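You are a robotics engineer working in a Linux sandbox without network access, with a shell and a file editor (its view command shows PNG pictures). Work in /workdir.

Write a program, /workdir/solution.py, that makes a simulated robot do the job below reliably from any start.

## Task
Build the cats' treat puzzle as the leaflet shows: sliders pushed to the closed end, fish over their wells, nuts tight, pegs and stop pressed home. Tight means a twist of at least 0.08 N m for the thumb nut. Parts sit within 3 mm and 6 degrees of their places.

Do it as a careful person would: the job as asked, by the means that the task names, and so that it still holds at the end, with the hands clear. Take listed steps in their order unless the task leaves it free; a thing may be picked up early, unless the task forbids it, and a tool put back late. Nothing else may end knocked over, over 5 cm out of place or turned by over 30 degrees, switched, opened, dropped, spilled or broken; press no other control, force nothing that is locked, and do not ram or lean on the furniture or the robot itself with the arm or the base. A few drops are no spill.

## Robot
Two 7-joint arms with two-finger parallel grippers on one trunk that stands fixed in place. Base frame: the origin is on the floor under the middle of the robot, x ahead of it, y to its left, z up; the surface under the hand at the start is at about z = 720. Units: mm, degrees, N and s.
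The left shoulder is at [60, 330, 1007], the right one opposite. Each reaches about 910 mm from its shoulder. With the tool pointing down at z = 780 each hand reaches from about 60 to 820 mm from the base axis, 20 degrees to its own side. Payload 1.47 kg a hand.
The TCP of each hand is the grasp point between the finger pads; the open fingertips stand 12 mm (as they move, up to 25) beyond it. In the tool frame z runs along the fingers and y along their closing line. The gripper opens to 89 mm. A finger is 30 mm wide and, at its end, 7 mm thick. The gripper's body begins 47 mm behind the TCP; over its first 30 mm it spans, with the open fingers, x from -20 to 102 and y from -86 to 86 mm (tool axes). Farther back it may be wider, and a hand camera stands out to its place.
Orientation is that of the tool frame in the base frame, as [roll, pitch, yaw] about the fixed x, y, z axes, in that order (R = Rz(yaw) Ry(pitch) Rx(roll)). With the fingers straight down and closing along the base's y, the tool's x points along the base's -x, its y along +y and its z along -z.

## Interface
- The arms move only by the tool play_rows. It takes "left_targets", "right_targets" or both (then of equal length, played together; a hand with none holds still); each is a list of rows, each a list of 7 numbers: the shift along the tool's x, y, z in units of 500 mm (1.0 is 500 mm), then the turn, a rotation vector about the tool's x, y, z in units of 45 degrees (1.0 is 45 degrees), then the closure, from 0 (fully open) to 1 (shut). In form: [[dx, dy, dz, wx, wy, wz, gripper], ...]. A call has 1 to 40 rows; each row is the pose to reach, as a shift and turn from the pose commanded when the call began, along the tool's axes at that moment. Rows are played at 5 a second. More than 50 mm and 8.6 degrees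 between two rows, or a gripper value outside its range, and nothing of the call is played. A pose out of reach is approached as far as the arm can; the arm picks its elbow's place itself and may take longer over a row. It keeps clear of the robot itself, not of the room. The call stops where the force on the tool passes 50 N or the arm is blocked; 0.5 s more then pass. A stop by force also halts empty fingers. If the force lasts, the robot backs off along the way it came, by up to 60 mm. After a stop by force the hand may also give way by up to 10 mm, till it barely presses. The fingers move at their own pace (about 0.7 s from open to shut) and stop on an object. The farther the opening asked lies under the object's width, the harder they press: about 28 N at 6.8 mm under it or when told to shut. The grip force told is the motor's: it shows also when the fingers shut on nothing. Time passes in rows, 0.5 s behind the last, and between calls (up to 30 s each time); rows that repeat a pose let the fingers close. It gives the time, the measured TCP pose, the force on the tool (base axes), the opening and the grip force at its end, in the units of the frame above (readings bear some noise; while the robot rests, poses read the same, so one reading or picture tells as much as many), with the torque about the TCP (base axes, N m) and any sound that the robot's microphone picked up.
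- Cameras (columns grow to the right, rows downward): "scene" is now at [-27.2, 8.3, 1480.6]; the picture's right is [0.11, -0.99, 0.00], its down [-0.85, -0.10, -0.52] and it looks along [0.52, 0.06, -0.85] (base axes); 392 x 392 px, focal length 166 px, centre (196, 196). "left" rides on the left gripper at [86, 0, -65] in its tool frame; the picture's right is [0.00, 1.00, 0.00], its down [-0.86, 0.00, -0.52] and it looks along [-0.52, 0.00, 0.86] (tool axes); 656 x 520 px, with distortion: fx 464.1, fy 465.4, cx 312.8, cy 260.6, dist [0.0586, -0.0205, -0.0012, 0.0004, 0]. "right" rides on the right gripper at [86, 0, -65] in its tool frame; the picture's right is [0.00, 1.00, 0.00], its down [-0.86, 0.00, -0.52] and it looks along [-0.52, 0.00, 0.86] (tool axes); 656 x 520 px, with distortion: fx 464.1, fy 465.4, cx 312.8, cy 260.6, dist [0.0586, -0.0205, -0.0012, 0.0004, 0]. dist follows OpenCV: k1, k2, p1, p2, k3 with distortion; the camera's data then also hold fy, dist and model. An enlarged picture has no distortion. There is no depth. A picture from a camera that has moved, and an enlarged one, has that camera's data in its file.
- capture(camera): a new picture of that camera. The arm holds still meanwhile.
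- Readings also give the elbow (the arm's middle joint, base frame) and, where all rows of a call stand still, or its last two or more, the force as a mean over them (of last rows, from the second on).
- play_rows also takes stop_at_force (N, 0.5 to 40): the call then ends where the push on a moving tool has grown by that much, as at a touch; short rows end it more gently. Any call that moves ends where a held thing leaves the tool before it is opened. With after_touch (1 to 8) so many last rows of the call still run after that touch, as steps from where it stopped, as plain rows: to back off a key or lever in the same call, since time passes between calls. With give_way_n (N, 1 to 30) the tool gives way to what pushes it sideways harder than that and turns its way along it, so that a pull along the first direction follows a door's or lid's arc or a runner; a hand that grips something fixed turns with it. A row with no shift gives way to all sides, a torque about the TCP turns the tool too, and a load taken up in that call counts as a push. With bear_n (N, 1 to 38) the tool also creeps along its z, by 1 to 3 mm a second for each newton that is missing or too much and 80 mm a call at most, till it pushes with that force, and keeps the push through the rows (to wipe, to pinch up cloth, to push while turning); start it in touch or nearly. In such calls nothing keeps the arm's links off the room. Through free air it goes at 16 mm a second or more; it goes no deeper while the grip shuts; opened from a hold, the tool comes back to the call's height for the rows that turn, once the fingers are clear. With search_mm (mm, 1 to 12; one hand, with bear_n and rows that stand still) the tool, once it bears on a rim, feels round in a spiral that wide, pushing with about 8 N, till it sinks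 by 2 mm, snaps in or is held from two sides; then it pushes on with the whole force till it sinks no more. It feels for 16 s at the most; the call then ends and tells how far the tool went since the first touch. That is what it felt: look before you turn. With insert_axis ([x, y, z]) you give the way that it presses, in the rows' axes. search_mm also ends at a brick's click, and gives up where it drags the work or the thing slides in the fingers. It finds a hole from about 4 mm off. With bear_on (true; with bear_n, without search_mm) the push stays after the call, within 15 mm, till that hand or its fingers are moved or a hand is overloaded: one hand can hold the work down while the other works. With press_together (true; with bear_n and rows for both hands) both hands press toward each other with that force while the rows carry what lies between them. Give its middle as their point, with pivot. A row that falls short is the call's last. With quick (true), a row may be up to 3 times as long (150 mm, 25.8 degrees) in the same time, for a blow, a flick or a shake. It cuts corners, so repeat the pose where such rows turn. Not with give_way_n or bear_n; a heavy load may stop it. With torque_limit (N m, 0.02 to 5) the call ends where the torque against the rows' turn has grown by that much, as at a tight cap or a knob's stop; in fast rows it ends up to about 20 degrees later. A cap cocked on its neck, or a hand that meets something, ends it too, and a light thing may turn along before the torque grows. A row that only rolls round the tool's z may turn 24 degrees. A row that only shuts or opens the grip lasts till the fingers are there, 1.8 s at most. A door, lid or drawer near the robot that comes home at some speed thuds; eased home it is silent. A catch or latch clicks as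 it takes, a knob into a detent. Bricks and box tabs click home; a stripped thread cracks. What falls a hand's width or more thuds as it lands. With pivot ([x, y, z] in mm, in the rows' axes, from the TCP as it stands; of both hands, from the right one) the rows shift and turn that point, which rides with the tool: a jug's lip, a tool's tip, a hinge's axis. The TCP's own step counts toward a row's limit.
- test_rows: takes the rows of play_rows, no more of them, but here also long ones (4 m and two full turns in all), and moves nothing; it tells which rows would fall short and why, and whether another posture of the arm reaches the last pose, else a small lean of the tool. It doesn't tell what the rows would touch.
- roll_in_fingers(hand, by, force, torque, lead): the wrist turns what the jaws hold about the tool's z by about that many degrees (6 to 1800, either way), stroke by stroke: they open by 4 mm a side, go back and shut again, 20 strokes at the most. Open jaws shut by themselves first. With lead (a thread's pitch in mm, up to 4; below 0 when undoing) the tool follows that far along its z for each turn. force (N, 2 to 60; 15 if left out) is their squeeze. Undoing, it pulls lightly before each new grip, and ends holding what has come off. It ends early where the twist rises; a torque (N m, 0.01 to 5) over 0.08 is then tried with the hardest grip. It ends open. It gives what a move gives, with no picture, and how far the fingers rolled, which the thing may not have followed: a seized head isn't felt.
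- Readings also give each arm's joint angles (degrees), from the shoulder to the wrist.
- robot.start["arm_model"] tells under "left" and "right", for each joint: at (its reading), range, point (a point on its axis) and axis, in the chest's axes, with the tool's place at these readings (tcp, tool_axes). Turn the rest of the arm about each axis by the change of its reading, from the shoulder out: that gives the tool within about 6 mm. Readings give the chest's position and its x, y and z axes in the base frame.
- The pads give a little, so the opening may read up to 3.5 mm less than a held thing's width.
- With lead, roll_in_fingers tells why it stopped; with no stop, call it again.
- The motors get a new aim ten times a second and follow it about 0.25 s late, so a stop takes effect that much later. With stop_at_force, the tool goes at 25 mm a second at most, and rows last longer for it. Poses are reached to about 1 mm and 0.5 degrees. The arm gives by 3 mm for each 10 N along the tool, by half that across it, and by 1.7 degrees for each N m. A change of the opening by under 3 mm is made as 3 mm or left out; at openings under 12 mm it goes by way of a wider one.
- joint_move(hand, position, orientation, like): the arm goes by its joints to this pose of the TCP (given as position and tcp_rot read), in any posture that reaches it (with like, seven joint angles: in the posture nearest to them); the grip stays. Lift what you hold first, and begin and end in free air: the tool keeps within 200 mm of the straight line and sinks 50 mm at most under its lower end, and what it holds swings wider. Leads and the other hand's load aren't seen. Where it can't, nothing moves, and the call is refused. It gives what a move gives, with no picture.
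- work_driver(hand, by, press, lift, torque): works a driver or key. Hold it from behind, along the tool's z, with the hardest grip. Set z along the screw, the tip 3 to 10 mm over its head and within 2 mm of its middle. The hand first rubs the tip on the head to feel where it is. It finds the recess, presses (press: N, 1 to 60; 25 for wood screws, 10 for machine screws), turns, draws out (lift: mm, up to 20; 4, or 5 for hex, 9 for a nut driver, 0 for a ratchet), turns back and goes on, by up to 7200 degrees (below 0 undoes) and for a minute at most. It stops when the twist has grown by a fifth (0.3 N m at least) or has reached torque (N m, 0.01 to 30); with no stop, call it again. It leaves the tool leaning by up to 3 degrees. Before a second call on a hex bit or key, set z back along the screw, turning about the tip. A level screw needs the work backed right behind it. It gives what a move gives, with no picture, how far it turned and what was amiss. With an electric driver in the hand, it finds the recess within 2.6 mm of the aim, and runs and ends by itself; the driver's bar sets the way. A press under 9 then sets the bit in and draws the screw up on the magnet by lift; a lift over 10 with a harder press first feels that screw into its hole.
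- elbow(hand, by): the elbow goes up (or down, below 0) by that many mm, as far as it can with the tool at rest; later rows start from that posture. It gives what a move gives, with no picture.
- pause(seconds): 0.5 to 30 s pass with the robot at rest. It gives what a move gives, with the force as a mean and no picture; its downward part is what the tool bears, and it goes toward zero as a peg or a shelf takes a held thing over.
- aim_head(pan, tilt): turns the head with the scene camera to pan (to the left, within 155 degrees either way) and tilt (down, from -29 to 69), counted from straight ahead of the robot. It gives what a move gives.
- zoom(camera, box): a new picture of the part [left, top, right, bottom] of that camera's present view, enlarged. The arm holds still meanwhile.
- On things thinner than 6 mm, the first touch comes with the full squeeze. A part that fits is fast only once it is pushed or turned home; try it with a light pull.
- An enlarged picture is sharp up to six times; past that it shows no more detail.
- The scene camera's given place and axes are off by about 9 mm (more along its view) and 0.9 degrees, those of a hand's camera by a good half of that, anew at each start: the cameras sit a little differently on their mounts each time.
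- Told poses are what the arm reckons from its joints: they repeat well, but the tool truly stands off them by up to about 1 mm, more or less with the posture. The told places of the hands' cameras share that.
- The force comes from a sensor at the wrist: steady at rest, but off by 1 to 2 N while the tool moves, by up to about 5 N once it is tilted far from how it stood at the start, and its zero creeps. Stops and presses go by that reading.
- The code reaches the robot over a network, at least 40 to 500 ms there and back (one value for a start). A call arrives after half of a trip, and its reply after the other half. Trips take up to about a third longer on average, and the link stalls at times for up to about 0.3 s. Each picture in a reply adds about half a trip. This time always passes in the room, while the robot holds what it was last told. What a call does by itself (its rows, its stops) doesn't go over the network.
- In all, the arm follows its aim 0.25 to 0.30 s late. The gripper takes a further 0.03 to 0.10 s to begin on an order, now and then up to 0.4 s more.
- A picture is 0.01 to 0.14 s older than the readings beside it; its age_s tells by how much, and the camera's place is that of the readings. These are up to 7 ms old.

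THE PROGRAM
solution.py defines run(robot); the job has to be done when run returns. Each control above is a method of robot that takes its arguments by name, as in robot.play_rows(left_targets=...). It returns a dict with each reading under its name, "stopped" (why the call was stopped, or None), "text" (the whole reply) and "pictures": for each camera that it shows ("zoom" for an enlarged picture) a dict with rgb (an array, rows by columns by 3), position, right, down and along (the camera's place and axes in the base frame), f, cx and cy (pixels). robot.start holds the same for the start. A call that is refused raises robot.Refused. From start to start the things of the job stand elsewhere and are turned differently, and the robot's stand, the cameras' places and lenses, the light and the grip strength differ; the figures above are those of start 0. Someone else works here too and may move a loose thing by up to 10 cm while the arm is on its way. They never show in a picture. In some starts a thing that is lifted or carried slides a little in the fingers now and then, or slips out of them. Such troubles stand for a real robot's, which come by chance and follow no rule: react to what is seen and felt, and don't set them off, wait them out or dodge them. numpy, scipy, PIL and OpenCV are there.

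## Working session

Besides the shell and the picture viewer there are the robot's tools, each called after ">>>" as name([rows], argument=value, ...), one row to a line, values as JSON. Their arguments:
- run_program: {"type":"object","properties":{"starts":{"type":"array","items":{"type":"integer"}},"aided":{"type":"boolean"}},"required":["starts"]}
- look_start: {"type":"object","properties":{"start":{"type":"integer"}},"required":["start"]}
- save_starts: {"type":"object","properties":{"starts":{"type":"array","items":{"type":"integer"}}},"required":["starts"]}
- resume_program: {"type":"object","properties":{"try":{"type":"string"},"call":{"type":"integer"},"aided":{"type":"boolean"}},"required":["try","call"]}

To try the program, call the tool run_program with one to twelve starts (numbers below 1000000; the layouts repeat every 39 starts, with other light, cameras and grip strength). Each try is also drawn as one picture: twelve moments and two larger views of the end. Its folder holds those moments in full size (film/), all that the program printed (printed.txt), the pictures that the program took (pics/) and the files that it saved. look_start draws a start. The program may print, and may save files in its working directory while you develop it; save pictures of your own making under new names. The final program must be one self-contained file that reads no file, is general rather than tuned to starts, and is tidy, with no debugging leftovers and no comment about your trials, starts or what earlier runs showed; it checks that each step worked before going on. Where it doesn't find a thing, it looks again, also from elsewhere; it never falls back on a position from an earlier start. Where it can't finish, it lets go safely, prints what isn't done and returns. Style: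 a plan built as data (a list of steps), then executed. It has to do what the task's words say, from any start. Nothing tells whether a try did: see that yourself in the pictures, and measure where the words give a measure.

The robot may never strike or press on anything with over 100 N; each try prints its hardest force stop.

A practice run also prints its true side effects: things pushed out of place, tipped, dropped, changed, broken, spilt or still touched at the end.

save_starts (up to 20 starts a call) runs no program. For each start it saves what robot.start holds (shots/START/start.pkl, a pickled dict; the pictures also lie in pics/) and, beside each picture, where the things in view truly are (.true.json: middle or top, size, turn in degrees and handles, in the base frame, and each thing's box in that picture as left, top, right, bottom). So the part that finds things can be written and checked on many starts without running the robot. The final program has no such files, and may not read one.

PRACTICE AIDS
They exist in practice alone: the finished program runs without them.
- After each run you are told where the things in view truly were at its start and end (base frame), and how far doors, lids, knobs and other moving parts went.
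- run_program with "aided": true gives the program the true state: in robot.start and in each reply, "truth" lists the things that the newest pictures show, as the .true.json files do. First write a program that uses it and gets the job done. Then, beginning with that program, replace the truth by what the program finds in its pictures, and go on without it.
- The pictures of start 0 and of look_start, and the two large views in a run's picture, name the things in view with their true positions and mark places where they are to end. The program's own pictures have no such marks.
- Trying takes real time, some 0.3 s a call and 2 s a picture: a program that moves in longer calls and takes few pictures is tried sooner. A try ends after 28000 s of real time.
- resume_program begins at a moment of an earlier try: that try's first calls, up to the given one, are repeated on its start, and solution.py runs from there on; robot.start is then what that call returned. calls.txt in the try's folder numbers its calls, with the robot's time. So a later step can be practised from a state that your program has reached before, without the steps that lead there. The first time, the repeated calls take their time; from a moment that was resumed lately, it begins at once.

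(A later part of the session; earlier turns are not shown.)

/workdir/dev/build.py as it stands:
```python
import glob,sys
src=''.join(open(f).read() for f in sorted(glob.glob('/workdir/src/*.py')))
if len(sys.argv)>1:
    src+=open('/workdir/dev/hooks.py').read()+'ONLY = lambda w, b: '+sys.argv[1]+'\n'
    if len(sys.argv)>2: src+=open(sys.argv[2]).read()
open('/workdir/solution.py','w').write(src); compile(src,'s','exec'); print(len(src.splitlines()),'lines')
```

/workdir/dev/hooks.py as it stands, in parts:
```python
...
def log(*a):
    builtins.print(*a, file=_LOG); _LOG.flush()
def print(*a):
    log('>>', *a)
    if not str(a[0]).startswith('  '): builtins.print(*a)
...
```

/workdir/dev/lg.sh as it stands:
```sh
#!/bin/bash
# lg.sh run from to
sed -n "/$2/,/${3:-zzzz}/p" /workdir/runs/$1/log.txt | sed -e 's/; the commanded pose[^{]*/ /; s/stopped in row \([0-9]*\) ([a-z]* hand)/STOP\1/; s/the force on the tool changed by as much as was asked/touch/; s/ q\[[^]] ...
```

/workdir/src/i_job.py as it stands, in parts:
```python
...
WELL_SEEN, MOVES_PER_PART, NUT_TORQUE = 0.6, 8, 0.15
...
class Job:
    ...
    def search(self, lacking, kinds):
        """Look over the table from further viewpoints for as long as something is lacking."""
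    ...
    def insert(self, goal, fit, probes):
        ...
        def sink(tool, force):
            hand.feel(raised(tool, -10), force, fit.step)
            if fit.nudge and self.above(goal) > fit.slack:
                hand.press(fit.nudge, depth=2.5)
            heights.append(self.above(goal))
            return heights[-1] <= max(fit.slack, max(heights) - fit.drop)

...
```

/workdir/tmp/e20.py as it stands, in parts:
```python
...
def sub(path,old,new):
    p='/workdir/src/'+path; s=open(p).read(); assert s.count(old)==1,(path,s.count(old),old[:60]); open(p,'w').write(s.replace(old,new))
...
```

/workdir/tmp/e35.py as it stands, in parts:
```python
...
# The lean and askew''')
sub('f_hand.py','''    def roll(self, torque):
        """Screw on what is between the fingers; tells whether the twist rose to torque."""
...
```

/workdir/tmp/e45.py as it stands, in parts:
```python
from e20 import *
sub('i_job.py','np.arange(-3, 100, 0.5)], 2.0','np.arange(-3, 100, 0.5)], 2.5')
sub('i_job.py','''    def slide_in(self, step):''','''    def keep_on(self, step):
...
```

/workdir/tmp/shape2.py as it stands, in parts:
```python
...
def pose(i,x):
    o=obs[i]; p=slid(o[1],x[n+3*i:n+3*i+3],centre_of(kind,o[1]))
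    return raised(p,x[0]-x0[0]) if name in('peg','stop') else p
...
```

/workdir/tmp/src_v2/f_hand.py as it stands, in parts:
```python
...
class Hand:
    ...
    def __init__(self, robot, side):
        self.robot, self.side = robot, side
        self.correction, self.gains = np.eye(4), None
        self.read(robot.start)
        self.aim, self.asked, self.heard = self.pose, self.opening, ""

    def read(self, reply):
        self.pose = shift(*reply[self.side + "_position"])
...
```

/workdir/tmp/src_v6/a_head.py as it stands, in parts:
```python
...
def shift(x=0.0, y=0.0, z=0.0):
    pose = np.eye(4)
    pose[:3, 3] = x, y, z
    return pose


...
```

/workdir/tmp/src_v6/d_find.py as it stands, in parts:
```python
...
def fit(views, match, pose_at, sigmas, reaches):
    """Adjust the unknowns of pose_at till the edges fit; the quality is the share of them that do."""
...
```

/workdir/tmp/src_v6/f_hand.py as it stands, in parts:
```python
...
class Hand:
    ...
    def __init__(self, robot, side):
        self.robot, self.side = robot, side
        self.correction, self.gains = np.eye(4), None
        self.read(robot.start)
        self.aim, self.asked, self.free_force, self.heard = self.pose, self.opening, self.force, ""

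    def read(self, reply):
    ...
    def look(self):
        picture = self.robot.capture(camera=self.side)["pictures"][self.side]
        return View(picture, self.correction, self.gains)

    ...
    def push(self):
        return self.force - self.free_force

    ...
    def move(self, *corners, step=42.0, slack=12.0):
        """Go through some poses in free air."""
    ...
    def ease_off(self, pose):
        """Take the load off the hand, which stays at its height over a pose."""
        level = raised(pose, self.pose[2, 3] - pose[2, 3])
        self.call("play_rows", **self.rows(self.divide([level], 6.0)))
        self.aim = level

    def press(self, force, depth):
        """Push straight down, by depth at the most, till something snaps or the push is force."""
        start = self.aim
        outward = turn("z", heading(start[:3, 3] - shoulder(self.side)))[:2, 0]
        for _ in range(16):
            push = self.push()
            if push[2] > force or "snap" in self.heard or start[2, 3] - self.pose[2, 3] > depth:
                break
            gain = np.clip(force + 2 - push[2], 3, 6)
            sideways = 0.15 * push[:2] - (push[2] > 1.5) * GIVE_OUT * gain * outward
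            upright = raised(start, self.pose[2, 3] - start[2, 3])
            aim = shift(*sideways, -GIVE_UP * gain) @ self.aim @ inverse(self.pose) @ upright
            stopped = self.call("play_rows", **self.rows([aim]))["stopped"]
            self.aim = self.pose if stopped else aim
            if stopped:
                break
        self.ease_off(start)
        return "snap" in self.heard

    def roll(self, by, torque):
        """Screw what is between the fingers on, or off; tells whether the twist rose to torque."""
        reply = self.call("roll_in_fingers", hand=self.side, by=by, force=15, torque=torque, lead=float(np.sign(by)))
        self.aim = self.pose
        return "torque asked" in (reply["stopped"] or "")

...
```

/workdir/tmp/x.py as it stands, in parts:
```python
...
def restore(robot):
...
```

```bash
cd /workdir; for r in 020_start4 020_start12 020_start23; do echo "#### $r"; grep -E "^==|^>>|^  study|^  inserted|^  pressed|^  sighting|located|TRUTH|OFFSET|search_mm| roll" runs/$r/log.txt | sed 's/  */ /g; s/cup lid/lid/g; s/, None//g' | cut -c1-210; done
```

```text
#### 020_start4
== fish 1 over its well t=79 real=245
 study fish [47, 50, 53] [ 439.6 -294.7 725. ] tilt 0 astray False q [0.76, 0.0, 0.78] board [-369.6 113.6 5. ] true [([440.0, -294.0, 725.0], 0)]
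 inserted True above -0.9 off [-0.2 -0.1]
 sighting [ 0.4 -0.5 0.1 -0. 0. -0.4] q0.84 shown 1.00 col 0.96
== fish 2 over its well t=131 real=364
>> fish 2 over its well: the left hand did not arrive: stopped in row 3 (left hand): the held thing left the tool; the commanded pose is now the measured one
 study fish [83, 86, 89, 92] [ 320.7 -280.4 725. ] tilt 0 astray False q [0.78, 0.77, 0.0, 0.75] board [-361.2 232.5 5. ] true [([320.0, -280.0, 725.0], 0)]
 inserted True above 0.4 off [ 0.2 -0.4]
 sighting [ 0.7 -0.5 0.3 -0. 0. -0.1] q0.93 shown 1.00 col 0.96
 sighting [ 0.1 -1.2 0.4 0. -0. -0.3] q0.87 shown 1.00 col 0.96
 TRUTH [('orange fish', [-12.6, -4.9, 34.0], 0, 87.0), ('orange fish', [-109.0, -0.3, 34.0], 0, 96.0)] 86.76407667410051
== nut 1 tight t=224 real=577
 OFFSET (1.3, 0.5)
 pressed 4.5 
 pressed 4.5 
 pressed 4.5 
 pressed 4.5 
 pressed 4.5 
 inserted True above 6.4 off [-0.6 0.3]
 #157 t293 roll l n0 {'by': 1800, 'force': 15, 'torque': 0.15, 'lead': 1.0} p[569.1, -63.7, 806.4] f[0.5, -0.5, 0.6] w0.0 q[34, 44, 4, 80, -4, 56, 2] the grip shut on nothing {'fingers rolled': 230.0, 'strokes'
 sighting None q0.39 shown 0.66 col 0.10
 sighting None q0.26 shown 1.00 col 0.14
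 sighting None q0.40 shown 1.00 col 0.31
 study nut [170, 173, 176, 179] [560.9 -56. 772.9] tilt 80 astray True q [0.0, 0.75, 0.61, 0.01] board [-126.4 5.1 52.9] true []
>> nut 1 tight: the nut is not in its place
 study nut [206, 209, 212] [ 433.5 -326. 728. ] tilt 0 astray False q [0.61, 0.01, 0.78, 0.76] board [-402.7 117.9 8. ] true []
 inserted True above 5.9 off [-0.1 0. ]
 #226 t466 roll r n0 {'by': 1800, 'force': 15, 'torque': 0.15, 'lead': 1.0} p[570.3, -66.8, 791.6] f[-0.1, 0.0, 0.5] w36.3 q[52, 36, -29, 102, 24, 48, 175] {'fingers rolled': 1060.0, 'strokes': 7}
 sighting [ 0.5 0.5 3.3 0. 0. -0. ] q0.92 shown 1.00 col 0.85
 #228 t537 roll r n0 {'by': 1800, 'force': 15, 'torque': 0.15, 'lead': 1.0} p[570.7, -66.8, 789.5] f[-0.1, -0.1, 0.3] w35.6 q[52, 37, -29, 102, 24, 48, 176] {'fingers rolled': 1080.0, 'strokes': 7}
 sighting [ 0.6 0.5 0.2 0. 0. -0. ] q0.92 shown 1.00 col 0.82
 #230 t557 roll r n0 {'by': 1800, 'force': 15, 'torque': 0.15, 'lead': 1.0} p[570.9, -67.1, 790.2] f[0.1, 0.0, 0.7] w35.6 q[26, 33, 0, 103, 1, 45, 38] the twist at the wrist rose to the torque asked for {'finge
 sighting [-0.2 0.1 -0.2 -0. -0. -0. ] q0.94 shown 1.00 col 0.77
 located fish 1 over its well [ 0. 0. 0. 0. 0. 20.2]
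 sighting [-0.2 0.1 -0.1 -0. 0. -0. ] q0.94 shown 1.00 col 0.75
 #243 t580 roll r n0 {'by': -120, 'force': 15, 'torque': 0.45, 'lead': -1.0} p[571.5, -67.7, 789.0] f[-0.4, 0.0, 0.3] w36.7 q[6, 36, 24, 102, -19, 47, -77] {'fingers rolled': -120.0, 'strokes': 2}
 located fish 1 over its well [ 0. 0. 0. 0. 0. 20.2]
 sighting [ 0.2 -0.3 -0.6 0. 0. -0.3] q0.80 shown 1.00 col 0.84
 sighting [ 0. 0.1 0.3 -0. 0. 0. ] q0.94 shown 1.00 col 0.73
 #264 t626 roll r n0 {'by': 1800, 'force': 15, 'torque': 0.15, 'lead': 1.0} p[570.5, -66.9, 788.7] f[-0.5, -0.2, 0.6] w38.1 q[37, 33, -11, 102, 9, 45, 102] the twist at the wrist rose to the torque asked for {'
 sighting [-0.1 0.4 -0.2 -0. -0. 0. ] q0.94 shown 1.00 col 0.87
 located fish 1 over its well [0. 0. 0. 0. 0. 0.8]
 TRUTH [('orange fish', [-12.2, -5.8, 34.0], 0, 87.0), ('orange fish', [-106.4, -4.7, 34.0], 0, 88.0)] 86.98696018529785
#### 020_start12
== teal cup in its recess t=73 real=240
 OFFSET (2, 0)
 #55 t108 play l n3 {'bear_n': 9, 'search_mm': 4, 'insert_axis': [-0.0, -0.0, 1.0]} p[590.6, 120.2, 789.7] f[-0.6, 0.4, 0.5] w45.6 q[12, 33, 11, 103, -9, 45, -122] stopped in row 3 (left hand): it sank and bear
 inserted True above 0.0 off [-1.1 0.1]
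 sighting [-0.6 -1.1 2.1 -0. 0. -0. ] q0.88 shown 1.00 col 0.87
 TRUTH [('teal cup', [-119.6, 71.3, 42.0], 0, 114.0), ('lid', [-385.2, -58.5, 13.0], 0, -111.0), ('yellow cup', [-17.8, -166.4, 21.0], 0, 170.0), ('lid', [-304.8, -193.3, 13.0], 0, -82.0), ('pink cup', [-220.9,
== yellow cup in its recess t=120 real=348
 study yellow cup [69, 72, 75, 78] [322.9 86.7 741. ] tilt 0 astray False q [0.94, 0.23, 0.15, 0.93] board [ -85.4 -196.7 21. ] true [([323.0, 86.0, 741.0], 0)]
 OFFSET (0, 1.2)
 inserted True above 0.2 off [ 0.4 -0.8]
 sighting [-0. 2. 1.2 -0. 0. -0. ] q0.86 shown 1.00 col 0.97
 TRUTH [('teal cup', [-120.7, 71.3, 42.0], 0, 114.0), ('lid', [-386.4, -58.3, 13.0], 0, -111.0), ('yellow cup', [-51.7, 70.5, 36.0], 0, 173.0), ('lid', [-306.1, -193.1, 13.0], 0, -82.0), ('pink cup', [-222.2, -
== pink cup in its recess t=191 real=512
 OFFSET (-2, -2)
 #116 t217 play r n3 {'bear_n': 9, 'search_mm': 4, 'insert_axis': [0.01, -0.0, 1.0]} p[590.1, -19.8, 776.0] f[-0.7, 0.1, 0.5] w44.9 q[16, 43, 19, 90, -17, 51, -50] stopped in row 3 (right hand): it sank and bea
 inserted True above 1.2 off [2.2 2.9]
 sighting [-0.3 2.1 2. -0. -0. 0. ] q0.90 shown 1.00 col 0.77
 TRUTH [('teal cup', [-120.7, 71.1, 42.0], 0, 114.0), ('lid', [-386.4, -58.5, 13.0], 0, -111.0), ('yellow cup', [-51.7, 70.3, 36.0], 0, 173.0), ('lid', [-306.0, -193.3, 13.0], 0, -82.0), ('pink cup', [19.3, 70.
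== lid on the teal cup t=226 real=604
 OFFSET (1.6, 0)
 inserted True above 0.3 off [-0.1 0.1]
 sighting [ 1.3 -0.5 0.9 -0. 0. 0. ] q0.90 shown 1.00 col 0.96
 TRUTH [('teal cup', [-119.7, 71.3, 42.0], 0, 114.0), ('lid', [-385.8, -57.4, 13.0], 0, -111.0), ('yellow cup', [-50.7, 70.3, 36.0], 0, 173.0), ('lid', [-306.0, -192.5, 13.0], 0, -82.0), ('pink cup', [20.3, 70.
== lid on the yellow cup t=260 real=679
 OFFSET (0, -2.2)
 #161 t296 play l n3 {'bear_n': 9, 'search_mm': 4, 'insert_axis': [-0.01, -0.0, 1.0]} p[589.8, 48.0, 807.6] f[-0.3, 0.0, 0.4] w15.1 q[0, 41, 35, 94, -28, 54, -46] stopped in row 3 (left hand): it sank and bears
 inserted True above -1.0 off [ 1. -0.7]
 sighting [ 0.7 -1.5 1.1 0. -0. 0. ] q0.83 shown 1.00 col 0.95
 TRUTH [('teal cup', [-119.8, 71.8, 42.0], 0, 114.0), ('lid', [-48.8, 71.7, 64.0], 0, -107.0), ('yellow cup', [-49.8, 70.7, 36.0], 0, 179.0), ('lid', [-306.1, -191.9, 13.0], 0, -82.0), ('pink cup', [20.2, 70.6,
== lid on the pink cup t=305 real=834
 OFFSET (-2.2, 2.2)
 #187 t348 play r n3 {'bear_n': 9, 'search_mm': 4, 'insert_axis': [-0.01, -0.0, 1.0]} p[587.2, -21.3, 798.2] f[0.0, -0.6, 1.0] w15.1 q[9, 41, 27, 93, -23, 51, -46] stopped in row 3 (right hand): it sank and bea
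 inserted True above -0.2 off [ 1.5 -1.7]
 sighting [-1.3 -0.7 1.9 -0. -0. 0. ] q0.88 shown 1.00 col 0.96
 TRUTH [('teal cup', [-120.9, 71.2, 42.0], 0, 114.0), ('lid', [-49.9, 71.5, 64.0], 0, -107.0), ('yellow cup', [-50.9, 70.4, 36.0], 0, 179.0), ('lid', [19.1, 69.7, 54.0], 0, -136.0), ('pink cup', [19.1, 69.7, 31
== lid on the teal cup still t=358 real=990
 sighting [ 1.2 -0.3 1.6 0. 0. 0. ] q0.84 shown 1.00 col 0.94
== lid on the yellow cup still t=359 real=996
 sighting [ 0.7 -0.8 1.7 0. 0. -0. ] q0.82 shown 1.00 col 0.95
== lid on the pink cup still t=361 real=1002
 sighting [-0.3 -1.3 2.1 0. -0. 0. ] q0.84 shown 1.00 col 0.98
#### 020_start23
== slider 1 at the closed end t=81 real=258
 inserted True above 0.2 off [-0.3 -0.1]
 sighting [-0.5 -0.4 -0.4 -0. 0. 0. ] q0.64 shown 1.00 col 1.00
== slider 2 at the closed end t=125 real=357
 inserted True above 0.1 off [-0.5 -0.1]
 sighting [-0.4 -0.2 -0.8 -0. 0. 0. ] q0.47 shown 1.00 col 0.99
== slider 3 at the closed end t=182 real=490
 inserted True above 0.3 off [-0.2 0.4]
 sighting [-0. -0.2 -1.4 0. 0. 0. ] q0.54 shown 1.00 col 1.00
== stop pressed home t=219 real=573
 inserted True above 0.4 off [ 0.3 -0.9]
 OFFSET (1.5, 1.0)
 pressed 4.5 
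 pressed 4.5 
 pressed 4.5 
 pressed 4.5 
 pressed 4.5 
 pressed 4.5 
 pressed 4.5 
 inserted False above 5.4 off [ 0.2 -0.7]
 pressed 4.5 
 inserted True above -0.2 off [0.5 0.1]
 pressed 15.0 snap
 sighting [-0.1 -0.4 -1.8 0.2 -0.2 0. ] q0.72 shown 1.00 col 0.93
 sighting [ 0.3 -0.2 3.4 0.8 2.3 0. ] q0.71 shown 1.00 col 0.94
== sliders still at the closed end t=410 real=1062
 located slider 3 at the closed end [-0.5 0. 0. 0. 0. 0. ]
 sighting [ 0.3 0.5 -0.7 -0. -0. 0. ] q0.61 shown 1.00 col 1.00
 TRUTH [('blue slider', [-69.7, -75.2, 31.0], 0, -75.0), ('blue slider', [-6.6, -75.2, 31.0], 0, -75.0), ('blue slider', [-120.2, -74.3, 31.0], 0, -75.0)] -75.28655176057995
== sliders still at the closed end t=446 real=1147
 located slider 3 at the closed end [13.5 0. 0. 0. 0. 0. ]
 sighting [-0.2 -0.5 -0.8 0. 0. -0. ] q0.57 shown 1.00 col 1.00
 sighting [ 0.1 0.3 -1.2 0. -0. -0. ] q0.55 shown 1.00 col 0.99
 TRUTH [('blue slider', [-72.4, -74.0, 31.0], 0, -75.0), ('blue slider', [-21.7, -74.1, 31.0], 0, -75.0), ('blue slider', [-122.1, -74.1, 31.0], 0, -75.0)] -74.9721028543967
== sliders still at the closed end t=470 real=1205
 located slider 3 at the closed end [-1. 0. 0. 0. 0. 0.]
```

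```bash
cd /workdir; export OPENBLAS_NUM_THREADS=1; W=250 dev/lg.sh 020_start4 '== nut 1' '#160' | sed 's/  */ /g' | cut -c1-250; ls runs/020_start4/v01*.pkl | tr '\n' ' ' | sed 's/runs.020_start4.//g'
```

```text
== nut 1 tight t=224 real=577
choose nut [686.2 387.8 728. ] q0.60 left board cost 3.6 lean 0 goal [570.2 -65.3 760. ] tilt 0>0 w24
#122 t228 play l n17 p[687.2,387.1,804.9] f[0.2,-0.4,0.1] w38.1 
#123 capture left
seen q0.87 [-0.4 -0.8 0. ] turn 0.0
#124 t231 play l n1 p[686.3,386.7,774.7] f[0.2,-0.1,-0.1] w38.1 
#125 t232 play l n6 {'F': 8} p[686.1,386.6,749.1] f[0.1,-0.1,-0.4] w38.1 
feel servo [ 0.4 -0.2 0.5] -> [ 0.3 -0.4 0. ]
#126 t234 play l n1 p[686.7,386.3,750.4] f[0.5,-0.2,1.4] w24.9 
#127 t236 play l n3 p[685.7,386.8,803.8] f[0.3,-0.2,-0.1] w24.9 
#129 t240 play l n14 p[570.2,-65.0,827.3] f[0.4,0.2,-0.1] w24.4 
#130 t241 play l n1 p[570.0,-65.8,821.2] f[0.3,-0.1,-0.1] w24.4 
#131 capture left
held q0.75/0.75 [ 0.1 0.3 0.2 -0.1 0. 0. ] true-est [ 0.6 -0.4 -0. ]
edges wood q0.73 [-0.1 -0.3 0. ] yaw 0.17
OFFSET (1.3,0.5)
#132 t242 play l n1 p[570.5,-65.5,804.0] f[0.1,0.0,-0.3] w24.4 
#133 t244 play l n12 {'F': 4.0} p[570.5,-65.3,798.4] f[-0.1,0.1,0.1] w24.4 STOP6: touch 
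feel servo [-0.4 -0.2 -0.1] -> [-0.4 0. -0. ]
#134 t245 play l n1 p[570.7,-65.5,798.5] f[-3.9,2.1,5.2] w24.4 
#135 t246 play l n1 p[570.6,-65.7,798.5] f[0.0,0.0,0.0] w24.4 
pressed 4.5 
#136 t247 play l n2 p[570.8,-65.6,805.7] f[0.4,-0.1,-0.1] w24.4 
#137 t249 play l n13 {'F': 4.0} p[570.5,-65.6,798.1] f[0.0,0.0,0.0] w24.4 STOP6: touch 
feel servo [-0.1 -0.2 0.2] -> [-0.5 -0.3 -0. ]
#138 t250 play l n1 p[570.7,-65.9,798.2] f[-4.0,2.1,5.2] w24.4 
#139 t250 play l n1 p[570.7,-65.1,798.2] f[0.1,-0.3,0.0] w24.4 
pressed 4.5 
#140 t252 play l n2 p[572.1,-66.6,805.7] f[0.3,-0.2,-0.1] w24.4 
#141 t253 play l n13 {'F': 4.0} p[572.6,-67.0,799.3] f[0.3,0.0,0.6] w24.4 STOP6: touch 
feel servo [ 0.1 -0.2 0.4] -> [ 0.6 -0.6 -0. ]
#142 t254 play l n1 p[572.4,-66.8,799.3] f[0.6,-0.1,3.9] w24.4 
#143 t255 play l n1 p[572.1,-66.6,799.3] f[0.6,-0.9,4.7] w24.4 
#144 t256 play l n1 p[571.9,-66.2,799.3] f[0.3,-0.2,0.4] w24.4 
pressed 4.5 
#145 t257 play l n2 p[572.6,-64.7,806.2] f[0.3,-0.2,0.0] w24.4 
#146 t259 play l n14 {'F': 4.0} p[573.1,-65.3,799.4] f[0.1,0.0,0.6] w24.4 STOP7: touch 
feel servo [ 0.2 0.2 -0.1] -> [ 0.7 -0.4 -0. ]
#147 t260 play l n1 p[572.8,-65.2,799.4] f[0.5,-0.1,4.0] w24.4 
#148 t261 play l n1 p[572.6,-65.1,799.4] f[1.3,-0.2,5.0] w24.4 
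#149 t262 play l n1 p[572.2,-65.0,799.1] f[0.4,-0.2,0.6] w24.4 
pressed 4.5 
#150 t263 play l n2 p[571.8,-63.9,806.2] f[0.3,-0.1,0.0] w24.4 
#151 t265 play l n13 {'F': 4.0} p[571.9,-64.1,799.3] f[0.2,-0.1,0.6] w24.4 STOP6: touch 
feel servo [0.3 0. 0.1] -> [ 0.4 -0.2 -0. ]
#152 t266 play l n1 p[571.9,-64.2,799.3] f[0.3,0.6,4.2] w24.4 
#153 t267 play l n1 p[571.4,-64.0,799.3] f[1.6,-0.3,4.7] w24.4 
#154 t268 play l n1 p[571.3,-64.0,798.9] f[0.5,-0.2,0.6] w24.4 
pressed 4.5 
#155 t269 play l n2 p[569.8,-64.1,806.5] f[0.4,0.1,-0.2] w24.4 
#156 t271 play l n13 {'F': 4.0} p[570.3,-64.9,796.6] f[2.1,-1.3,-2.9] w24.4 STOP7: touch 
feel servo [-0.2 0.1 0.4] -> [ 0.3 -0.7 0. ]
inserted True above 6.4 off [-0.6 0.3]
#157 t293 roll l n0 {'by': 1800,'force': 15,'torque': 0.15,'lead': 1.0} p[569.1,-63.7,806.4] f[0.5,-0.5,0.6] w0.0 the grip shut on nothing {'fingers rolled': 230.0,'strokes': 2}
#158 capture left
edges wood q0.62 [0.3 1.1 0. ] yaw 0.06
sighting None q0.39 shown 0.66 col 0.10
#159 t294 play l n1 p[569.1,-63.7,806.2] f[0.4,-0.1,0.1] w34.1 
#160 t295 play l n3 p[569.1,-63.9,861.2] f[0.3,-0.1,0.1] w34.1 
v0103.pkl v0108.pkl v0111.pkl v0120.pkl v0123.pkl v0131.pkl v0158.pkl v0161.pkl v0164.pkl v0167.pkl v0170.pkl v0173.pkl v0176.pkl v0179.pkl 
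```

```bash
cd /workdir; export OPENBLAS_NUM_THREADS=1; cat > tmp/e46.py <<'E'
from e20 import *
sub('f_hand.py','''        self.ease_off(start)
        return "snap" in self.heard
''','''        self.borne = self.push()
        self.ease_off(start)
        return "snap" in self.heard

    def nudge(self, force):
        """Press lightly; where a chamfer pushes the hand aside, go that way and press again."""
        for _ in range(3):
            self.press(force, depth=2.5)
            aside = np.linalg.norm(self.borne[:2])
            if aside < 0.5 * force:
                return
            self.move(shift(*0.7 * self.borne[:2] / aside) @ self.aim)
''')
sub('f_hand.py','''        self.aim, self.asked, self.free_force, self.heard = self.pose, self.opening, self.force, ""
''','''        self.aim, self.asked, self.heard = self.pose, self.opening, ""
        self.free_force, self.borne = self.force, np.zeros(3)
''')
sub('i_job.py','hand.press(fit.nudge, depth=2.5)','hand.nudge(fit.nudge)')
E
cd tmp; python e46.py; cd ..; python tmp/mkstate.py 020_start4 131 > tmp/s4.py; cat > tmp/x_nut.py <<'E'
def _true(job):
    v=job.hand.look(); log('  TRUE',[(x['centre'],x.get('tilt')) for x in _ST['truth'] if 'nut' in x['name']], 'hand', job.hand.pose[:3,3]); return v
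def _run(robot):
    job,plan=restore(robot); hand,scene=job.hand,job.scene; hand.free_force=np.array([0.3,-0.1,0.])
    _true(job)
    for by in (230,230):
        hand.roll(by,NUT_TORQUE); _true(job)
E
cat tmp/s4.py tmp/x_nut.py > tmp/x.py; python dev/build.py True tmp/x.py; sed -n 155,157p runs/020_start4/calls.txt
```

```text
2259 lines
155 268.9 s play_rows
156 270.9 s play_rows
157 292.7 s roll_in_fingers
```

>>> resume_program(try="020_start4", call=156, aided=true)

```text
start 4: the program ran to its end; ended at 306 s after 5 calls; force stops 0; side effects: none; picture: runs/021_start4/film.png
truly, at the start (base frame, mm): puzzle board middle [572.0, 69.0, 744.0], turned 87.0 degrees; blue slider middle [349.0, -179.0, 736.0], turned -132.0 degrees; blue slider middle [424.0, -207.0, 736.0], turned -82.0 degrees; blue slider middle [508.0, -141.0, 736.0], turned -91.0 degrees; teal cup middle [361.0, -59.0, 747.0], turned 60.0 degrees; cup lid middle [339.0, 374.0, 733.0], turned -114.0 degrees; yellow cup middle [361.0, 285.0, 741.0], turned -46.0 degrees; cup lid middle [539.0, 281.0, 733.0], turned -93.0 degrees; pink cup middle [335.0, 104.0, 736.0], turned 158.0 degrees; cup lid middle [521.0, 353.0, 733.0], turned -70.0 degrees; orange fish middle [336.0, -276.0, 725.0], turned -64.0 degrees; orange fish middle [440.0, -294.0, 725.0], turned -73.0 degrees; green peg middle [610.0, -291.0, 728.0], turned 10.0 degrees; green peg middle [744.0, -330.0, 728.0], turned -40.0 degrees; green peg middle [791.0, -259.0, 728.0], turned 178.0 degrees; green peg middle [704.0, -243.0, 728.0], turned -172.0 degrees
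truly, at the end (base frame, mm): puzzle board middle [572.0, 70.0, 744.0], turned 87.0 degrees; blue slider middle [349.0, -179.0, 736.0], turned -132.0 degrees; blue slider middle [424.0, -207.0, 736.0], turned -82.0 degrees; blue slider middle [508.0, -141.0, 736.0], turned -91.0 degrees; teal cup middle [361.0, -59.0, 747.0], turned 60.0 degrees; cup lid middle [339.0, 374.0, 733.0], turned -114.0 degrees; yellow cup middle [361.0, 285.0, 741.0], turned -46.0 degrees; cup lid middle [539.0, 281.0, 733.0], turned -93.0 degrees; pink cup middle [335.0, 104.0, 736.0], turned 158.0 degrees; cup lid middle [521.0, 353.0, 733.0], turned -70.0 degrees; orange fish middle [577.0, 57.0, 754.0], turned 86.0 degrees; orange fish middle [567.0, -37.0, 754.0], turned 96.0 degrees; red stop middle [651.0, -150.0, 731.0], turned -15.0 degrees; thumb nut middle [570.0, -65.0, 773.0], turned 25.0 degrees; leaflet middle [848.0, 17.0, 853.0], turned -89.0 degrees; peg rack middle [556.0, -358.0, 727.0], turned -75.0 degrees
sim 306 real 885
```

```bash
cd /workdir; r=$(ls runs | tail -1); cat runs/$r/log.txt | cut -c1-300
```

```text
   #1 capture left
  TRUE [] hand [570.1 -65.  796.5]
   #2 t280 roll l n0 {'by': 230, 'force': 15, 'torque': 0.15, 'lead': 1.0} p[570.3, -65.3, 797.0] f[0.3, 0.0, 0.0] w36.7 q[12, 52, 38, 78, -34, 61, -162]   {'fingers rolled': 230.0, 'strokes': 2}
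   #3 capture left
  TRUE [] hand [570.3 -65.3 797. ]
   #4 t306 roll l n0 {'by': 230, 'force': 15, 'torque': 0.15, 'lead': 1.0} p[570.0, -64.2, 796.0] f[0.2, 0.0, -0.1] w35.2 q[26, 46, 16, 81, -14, 55, -43]   {'fingers rolled': 230.0, 'strokes': 3}
   #5 capture left
  TRUE [] hand [570.  -64.2 796. ]
```

```bash
cd /workdir; sed -i 's/for by in (230,230):/for by in (1800,):/; s/^    _true(job)$/    pass/' tmp/x_nut.py; cat tmp/s4.py tmp/x_nut.py > tmp/x.py; python dev/build.py True tmp/x.py
```

```text
2259 lines
```

>>> resume_program(try="020_start4", call=156, aided=true)

```text
start 4: the program ran to its end; ended at 335 s after 2 calls; force stops 0; side effects: none; picture: runs/022_start4/film.png
truly, at the start (base frame, mm): puzzle board middle [572.0, 69.0, 744.0], turned 87.0 degrees; blue slider middle [349.0, -179.0, 736.0], turned -132.0 degrees; blue slider middle [424.0, -207.0, 736.0], turned -82.0 degrees; blue slider middle [508.0, -141.0, 736.0], turned -91.0 degrees; teal cup middle [361.0, -59.0, 747.0], turned 60.0 degrees; cup lid middle [339.0, 374.0, 733.0], turned -114.0 degrees; yellow cup middle [361.0, 285.0, 741.0], turned -46.0 degrees; cup lid middle [539.0, 281.0, 733.0], turned -93.0 degrees; pink cup middle [335.0, 104.0, 736.0], turned 158.0 degrees; cup lid middle [521.0, 353.0, 733.0], turned -70.0 degrees; orange fish middle [336.0, -276.0, 725.0], turned -64.0 degrees; orange fish middle [440.0, -294.0, 725.0], turned -73.0 degrees; green peg middle [610.0, -291.0, 728.0], turned 10.0 degrees; green peg middle [744.0, -330.0, 728.0], turned -40.0 degrees; green peg middle [791.0, -259.0, 728.0], turned 178.0 degrees; green peg middle [704.0, -243.0, 728.0], turned -172.0 degrees
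truly, at the end (base frame, mm): puzzle board middle [572.0, 70.0, 744.0], turned 87.0 degrees; blue slider middle [349.0, -179.0, 736.0], turned -132.0 degrees; blue slider middle [424.0, -207.0, 736.0], turned -82.0 degrees; blue slider middle [508.0, -141.0, 736.0], turned -91.0 degrees; teal cup middle [361.0, -59.0, 747.0], turned 60.0 degrees; cup lid middle [339.0, 374.0, 733.0], turned -114.0 degrees; yellow cup middle [361.0, 285.0, 741.0], turned -46.0 degrees; cup lid middle [539.0, 281.0, 733.0], turned -93.0 degrees; pink cup middle [335.0, 104.0, 736.0], turned 158.0 degrees; cup lid middle [521.0, 353.0, 733.0], turned -70.0 degrees; orange fish middle [577.0, 57.0, 754.0], turned 87.0 degrees; orange fish middle [567.0, -38.0, 754.0], turned 96.0 degrees; green peg middle [610.0, -291.0, 728.0], turned 10.0 degrees; green peg middle [590.0, -223.0, 728.0], turned -136.0 degrees; red stop middle [651.0, -150.0, 731.0], turned -15.0 degrees; thumb nut middle [570.0, -65.0, 771.0], turned 75.0 degrees
sim 334 real 226
```

```bash
cd /workdir; r=$(ls runs | tail -1); cat runs/$r/log.txt | cut -c1-300; ls runs/$r/film runs/020_start4/film
```

```text
   #1 t334 roll l n0 {'by': 1800, 'force': 15, 'torque': 0.15, 'lead': 1.0} p[571.1, -64.9, 800.4] f[0.4, 0.1, 0.0] w37.6 q[10, 52, 40, 80, -35, 60, -163]   {'fingers rolled': 1130.0, 'strokes': 7}
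   #2 capture left
  TRUE [([570.0, -65.0, 771.0], 0)] hand [571.1 -64.9 800.4]
runs/020_start4/film:
00_0s.png
01_27s.png
02_56s.png
03_85s.png
04_114s.png
05_147s.png
06_181s.png
07_224s.png
08_293s.png
09_373s.png
10_537s.png
11_637s.png

runs/022_start4/film:
00_269s.png
01_269s.png
02_269s.png
03_334s.png
04_334s.png
05_334s.png
06_334s.png
07_334s.png
08_334s.png
09_335s.png
10_335s.png
11_335s.png
```

```bash
cd /workdir; cat > tmp/t42.py <<'E'
import re,glob
for f in sorted(glob.glob('/workdir/runs/0*/log.txt')):
    run=f.split('/')[-2]; prev=None
    for l in open(f):
        m=re.search(r" p\[(.*?)\] f\[(.*?)\] w([\d.]+) q\[(.*?)\]",l)
        if not m: continue
        z=float(m[1].split(',')[2])
        if ' roll ' in l and prev:
            r=re.search(r"rolled': ([-\d.]+)",l); d=float(r[1]) if r else 0
            if prev[2]<30 or abs(z-prev[0]+d/360)>1.5: print(run,'f',prev[1],'w',prev[2],'rolled',d,'excess rise %.1f'%(z-prev[0]+d/360),'q',prev[3].replace(' ',''), l.split(']')[-1][:30].strip()[:25])
        prev=(z,m[2].replace(' ',''),float(m[3]),m[4])
E
python tmp/t42.py
```

```text
009_start10 f 0.9,0.1,3.0 w 23.2 rolled 1090.0 excess rise 2.2 q -24,29,37,116,-25,43,12 {'fingers rolled': 1090.0
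012_start1 f 0.1,-0.8,0.2 w 23.1 rolled 1180.0 excess rise 2.4 q 28,38,10,94,-8,49,97 {'fingers rolled': 1180.0
012_start1 f 0.0,-0.5,-0.5 w 24.4 rolled 1050.0 excess rise 2.5 q 14,31,16,106,-12,45,-29 {'fingers rolled': 1050.0
012_start1 f 0.2,-0.5,-0.6 w 37.2 rolled 900.0 excess rise 1.7 q -9,39,44,104,-35,51,-164 {'fingers rolled': 900.0,
012_start10 f -0.5,0.1,0.6 w 24.4 rolled 1070.0 excess rise 1.8 q -3,23,14,118,-8,40,-14 {'fingers rolled': 1070.0
012_start10 f 0.4,-0.2,-0.1 w 24.8 rolled 1100.0 excess rise 2.1 q 16,25,5,115,-4,38,8 {'fingers rolled': 1100.0
012_start10 f 0.1,0.0,-0.4 w 37.6 rolled 900.0 excess rise 2.5 q -20,34,44,113,-33,44,-172 {'fingers rolled': 900.0,
012_start8 f 0.2,-0.3,0.4 w 23.2 rolled 1070.0 excess rise 1.4 q 0,31,17,107,-12,44,-8 {'fingers rolled': 1070.0
012_start8 f -0.1,-0.6,0.8 w 23.2 rolled 1090.0 excess rise 1.0 q 18,34,6,100,-4,46,12 {'fingers rolled': 1090.0
016_start44 f 0.0,0.5,-0.1 w 24.7 rolled 1060.0 excess rise 0.8 q 23,23,5,118,-3,39,-29 {'fingers rolled': 1060.0
016_start44 f -0.3,-0.1,0.0 w 23.3 rolled 960.0 excess rise 0.6 q 7,37,34,103,-26,49,-112 {'fingers rolled': 960.0,
016_start46 f -0.6,-0.4,-0.1 w 23.8 rolled 1000.0 excess rise 0.9 q 2,26,22,115,-14,41,-87 {'fingers rolled': 1000.0
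016_start46 f -0.6,-0.4,-0.1 w 24.8 rolled 1200.0 excess rise 0.0 q 39,32,-8,104,5,45,104 {'fingers rolled': 1200.0
017_start48 f 0.5,-0.4,0.5 w 23.2 rolled 1070.0 excess rise -0.5 q 15,41,29,93,-24,52,-6 {'fingers rolled': 1070.0
017_start48 f -0.1,-0.8,0.4 w 24.8 rolled 1090.0 excess rise -0.5 q 11,30,21,109,-15,44,12 {'fingers rolled': 1090.0
017_start52 f 0.2,-0.3,0.5 w 25.0 rolled 1190.0 excess rise -1.5 q 58,31,-21,108,15,44,90 {'fingers rolled': 1190.0
017_start52 f -1.3,-0.3,0.4 w 23.0 rolled 120.0 excess rise 3.5 q 13,20,18,123,-10,38,-67 the grip shut on nothing 
017_start52 f -0.3,-0.5,0.4 w 24.3 rolled 1200.0 excess rise -0.8 q 44,20,-13,122,7,38,100 {'fingers rolled': 1200.0
017_start84 f 0.1,-0.7,-0.2 w 23.2 rolled 1110.0 excess rise 0.6 q -2,12,30,136,-10,34,26 {'fingers rolled': 1110.0
017_start84 f -0.2,-0.7,0.1 w 24.4 rolled 970.0 excess rise -0.9 q 3,23,35,123,-21,40,-108 {'fingers rolled': 970.0,
020_start4 f 2.1,-1.3,-2.9 w 24.4 rolled 230.0 excess rise 10.4 q 43,45,-7,81,6,54,46 the grip shut on nothing 
020_start4 f 0.1,0.1,0.7 w 24.0 rolled 1060.0 excess rise 0.1 q 25,32,2,103,-2,45,31 {'fingers rolled': 1060.0
020_start4 f -0.3,-1.3,0.9 w 24.0 rolled -120.0 excess rise -0.0 q 26,33,2,103,-1,45,31 {'fingers rolled': -120.0
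020_start4 f -0.6,-2.4,1.3 w 24.9 rolled 110.0 excess rise 0.0 q 24,33,3,103,-3,45,33 the twist at the wrist ro
```

```bash
cd /workdir; sed -i 's/if fit.nudge and self.above(goal) > fit.slack:/if fit.nudge:/' src/i_job.py; sed -i 's/^    pass$/    hand.nudge(4.5)/' tmp/x_nut.py; cat tmp/s4.py tmp/x_nut.py > tmp/x.py; python dev/build.py True tmp/x.py
```

```text
2259 lines
```

>>> resume_program(try="020_start4", call=156, aided=true)

```text
start 4: the program ran to its end; ended at 339 s after 6 calls; force stops 0; side effects: none; picture: runs/023_start4/film.png
truly, at the start (base frame, mm): puzzle board middle [572.0, 69.0, 744.0], turned 87.0 degrees; blue slider middle [349.0, -179.0, 736.0], turned -132.0 degrees; blue slider middle [424.0, -207.0, 736.0], turned -82.0 degrees; blue slider middle [508.0, -141.0, 736.0], turned -91.0 degrees; teal cup middle [361.0, -59.0, 747.0], turned 60.0 degrees; cup lid middle [339.0, 374.0, 733.0], turned -114.0 degrees; yellow cup middle [361.0, 285.0, 741.0], turned -46.0 degrees; cup lid middle [539.0, 281.0, 733.0], turned -93.0 degrees; pink cup middle [335.0, 104.0, 736.0], turned 158.0 degrees; cup lid middle [521.0, 353.0, 733.0], turned -70.0 degrees; orange fish middle [336.0, -276.0, 725.0], turned -64.0 degrees; orange fish middle [440.0, -294.0, 725.0], turned -73.0 degrees; green peg middle [610.0, -291.0, 728.0], turned 10.0 degrees; green peg middle [744.0, -330.0, 728.0], turned -40.0 degrees; green peg middle [791.0, -259.0, 728.0], turned 178.0 degrees; green peg middle [704.0, -243.0, 728.0], turned -172.0 degrees
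truly, at the end (base frame, mm): puzzle board middle [572.0, 71.0, 744.0], turned 87.0 degrees; blue slider middle [349.0, -179.0, 736.0], turned -132.0 degrees; blue slider middle [424.0, -207.0, 736.0], turned -82.0 degrees; blue slider middle [508.0, -141.0, 736.0], turned -91.0 degrees; teal cup middle [361.0, -59.0, 747.0], turned 60.0 degrees; cup lid middle [339.0, 374.0, 733.0], turned -114.0 degrees; yellow cup middle [361.0, 285.0, 741.0], turned -46.0 degrees; cup lid middle [539.0, 281.0, 733.0], turned -93.0 degrees; pink cup middle [335.0, 104.0, 736.0], turned 158.0 degrees; cup lid middle [521.0, 353.0, 733.0], turned -70.0 degrees; orange fish middle [577.0, 58.0, 754.0], turned 87.0 degrees; orange fish middle [568.0, -37.0, 754.0], turned 97.0 degrees; green peg middle [610.0, -291.0, 728.0], turned 10.0 degrees; green peg middle [590.0, -223.0, 728.0], turned -136.0 degrees; red stop middle [651.0, -150.0, 731.0], turned -15.0 degrees; thumb nut middle [571.0, -64.0, 771.0], turned 74.0 degrees
sim 338 real 311
```

```bash
cd /workdir; r=$(ls runs | tail -1); cat runs/$r/log.txt | cut -c1-300
```

```text
   #1 t272 play l n1  p[570.2, -64.7, 796.4] f[-0.1, -0.2, 2.5] w24.4 q[43, 45, -7, 81, 6, 54, 46]   
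   #2 t273 play l n1  p[570.4, -64.8, 796.4] f[0.3, 0.5, 4.4] w24.4 q[43, 45, -7, 81, 6, 54, 47]   
   #3 t274 play l n1  p[570.4, -64.8, 796.4] f[-0.7, 0.5, 6.8] w24.4 q[43, 45, -7, 81, 6, 54, 46]   
   #4 t275 play l n2  p[570.0, -64.6, 797.2] f[1.0, -0.9, -0.2] w24.4 q[43, 45, -7, 81, 6, 54, 47]   
  pressed 4.5 
   #5 t338 roll l n0 {'by': 1800, 'force': 15, 'torque': 0.15, 'lead': 1.0} p[571.2, -64.1, 795.3] f[0.3, 0.0, -0.1] w37.6 q[10, 53, 40, 79, -35, 60, -163]   {'fingers rolled': 1130.0, 'strokes': 7}
   #6 capture left
  TRUE [([571.0, -64.0, 771.0], 0)] hand [571.2 -64.1 795.3]
```

```bash
cd /workdir; awk 'length>120 {print FILENAME":"FNR":"length": "$0}' src/*.py; python -m pyflakes --version 2>/dev/null; python -m pycodestyle --version 2>/dev/null
```

```text
src/b_shapes.py:106:123:     grasps += [Grasp(pinch(width, 21.5, lean, past), width, ROUND, lean / 10, True) for lean, past in ((20, 24), (35, 21))]
src/d_find.py:129:121:         fingers = match_falls(views[0], darkness, FINGER_EDGES, np.eye(4), 3 * reach, darkness > -70, mount @ correction)
src/d_find.py:277:123:     fits = [fit_outline(view, [kind.mark], lambda x: pose @ shift(*x), [room / 3] * 3, (room, room, 3), None, view.fingers)
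src/f_hand.py:164:124:             needs = np.array([HEADROOM - relief.clearances(body + pull * towards) for body, towards in zip(bodies, inward)])
src/g_plan.py:24:124:         middle = (corners[across < across.min() + 1.5].mean(axis=0) + corners[across > across.max() - 1.5].mean(axis=0)) / 2
src/h_scene.py:88:124:         astray = rested.quality < 0.85 * quality or gap(pose, rested.pose)[0] > 12 or abs(tilt(pose) - tilt(kind.rest)) > 30
src/h_scene.py:94:126:         _, labels, boxes, _ = cv2.connectedComponentsWithStats(cv2.morphologyEx(self.bare, cv2.MORPH_OPEN, np.ones((15, 15))))
src/i_job.py:285:126:                 return tool @ pinched @ shift(*x[:3]) @ turn("y", x[3]) @ inverse(grip) @ slid(lay, (0, 0, x[4]), grip[:3, 3])
src/i_job.py:292:121:             slid_to = max((fit_from(np.array(start), (3, 0.4, 3, 6)) for start in starts), key=lambda seen: seen.quality)
```

```bash
cd /workdir && wc -l src/*.py && awk 'length>120 {print FILENAME":"FNR": "$0}' src/*.py && ls runs | tail -20
```

```text
   116 src/a_head.py
   150 src/b_shapes.py
   273 src/c_vision.py
   308 src/d_find.py
   137 src/e_arm.py
   229 src/f_hand.py
   123 src/g_plan.py
   133 src/h_scene.py
   656 src/i_job.py
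  2125 total
src/b_shapes.py:106:     grasps += [Grasp(pinch(width, 21.5, lean, past), width, ROUND, lean / 10, True) for lean, past in ((20, 24), (35, 21))]
src/d_find.py:129:         fingers = match_falls(views[0], darkness, FINGER_EDGES, np.eye(4), 3 * reach, darkness > -70, mount @ correction)
src/d_find.py:277:     fits = [fit_outline(view, [kind.mark], lambda x: pose @ shift(*x), [room / 3] * 3, (room, room, 3), None, view.fingers)
src/f_hand.py:164:             needs = np.array([HEADROOM - relief.clearances(body + pull * towards) for body, towards in zip(bodies, inward)])
src/g_plan.py:24:         middle = (corners[across < across.min() + 1.5].mean(axis=0) + corners[across > across.max() - 1.5].mean(axis=0)) / 2
src/h_scene.py:88:         astray = rested.quality < 0.85 * quality or gap(pose, rested.pose)[0] > 12 or abs(tilt(pose) - tilt(kind.rest)) > 30
src/h_scene.py:94:         _, labels, boxes, _ = cv2.connectedComponentsWithStats(cv2.morphologyEx(self.bare, cv2.MORPH_OPEN, np.ones((15, 15))))
src/i_job.py:285:                 return tool @ pinched @ shift(*x[:3]) @ turn("y", x[3]) @ inverse(grip) @ slid(lay, (0, 0, x[4]), grip[:3, 3])
src/i_job.py:292:             slid_to = max((fit_from(np.array(start), (3, 0.4, 3, 6)) for start in starts), key=lambda seen: seen.quality)
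014_start11
014_start22
014_start3
015_start12
015_start23
015_start4
016_start44
016_start45
016_start46
017_start48
017_start52
017_start84
018_start52
019_start52
020_start12
020_start23
020_start4
021_start4
022_start4
023_start4
```

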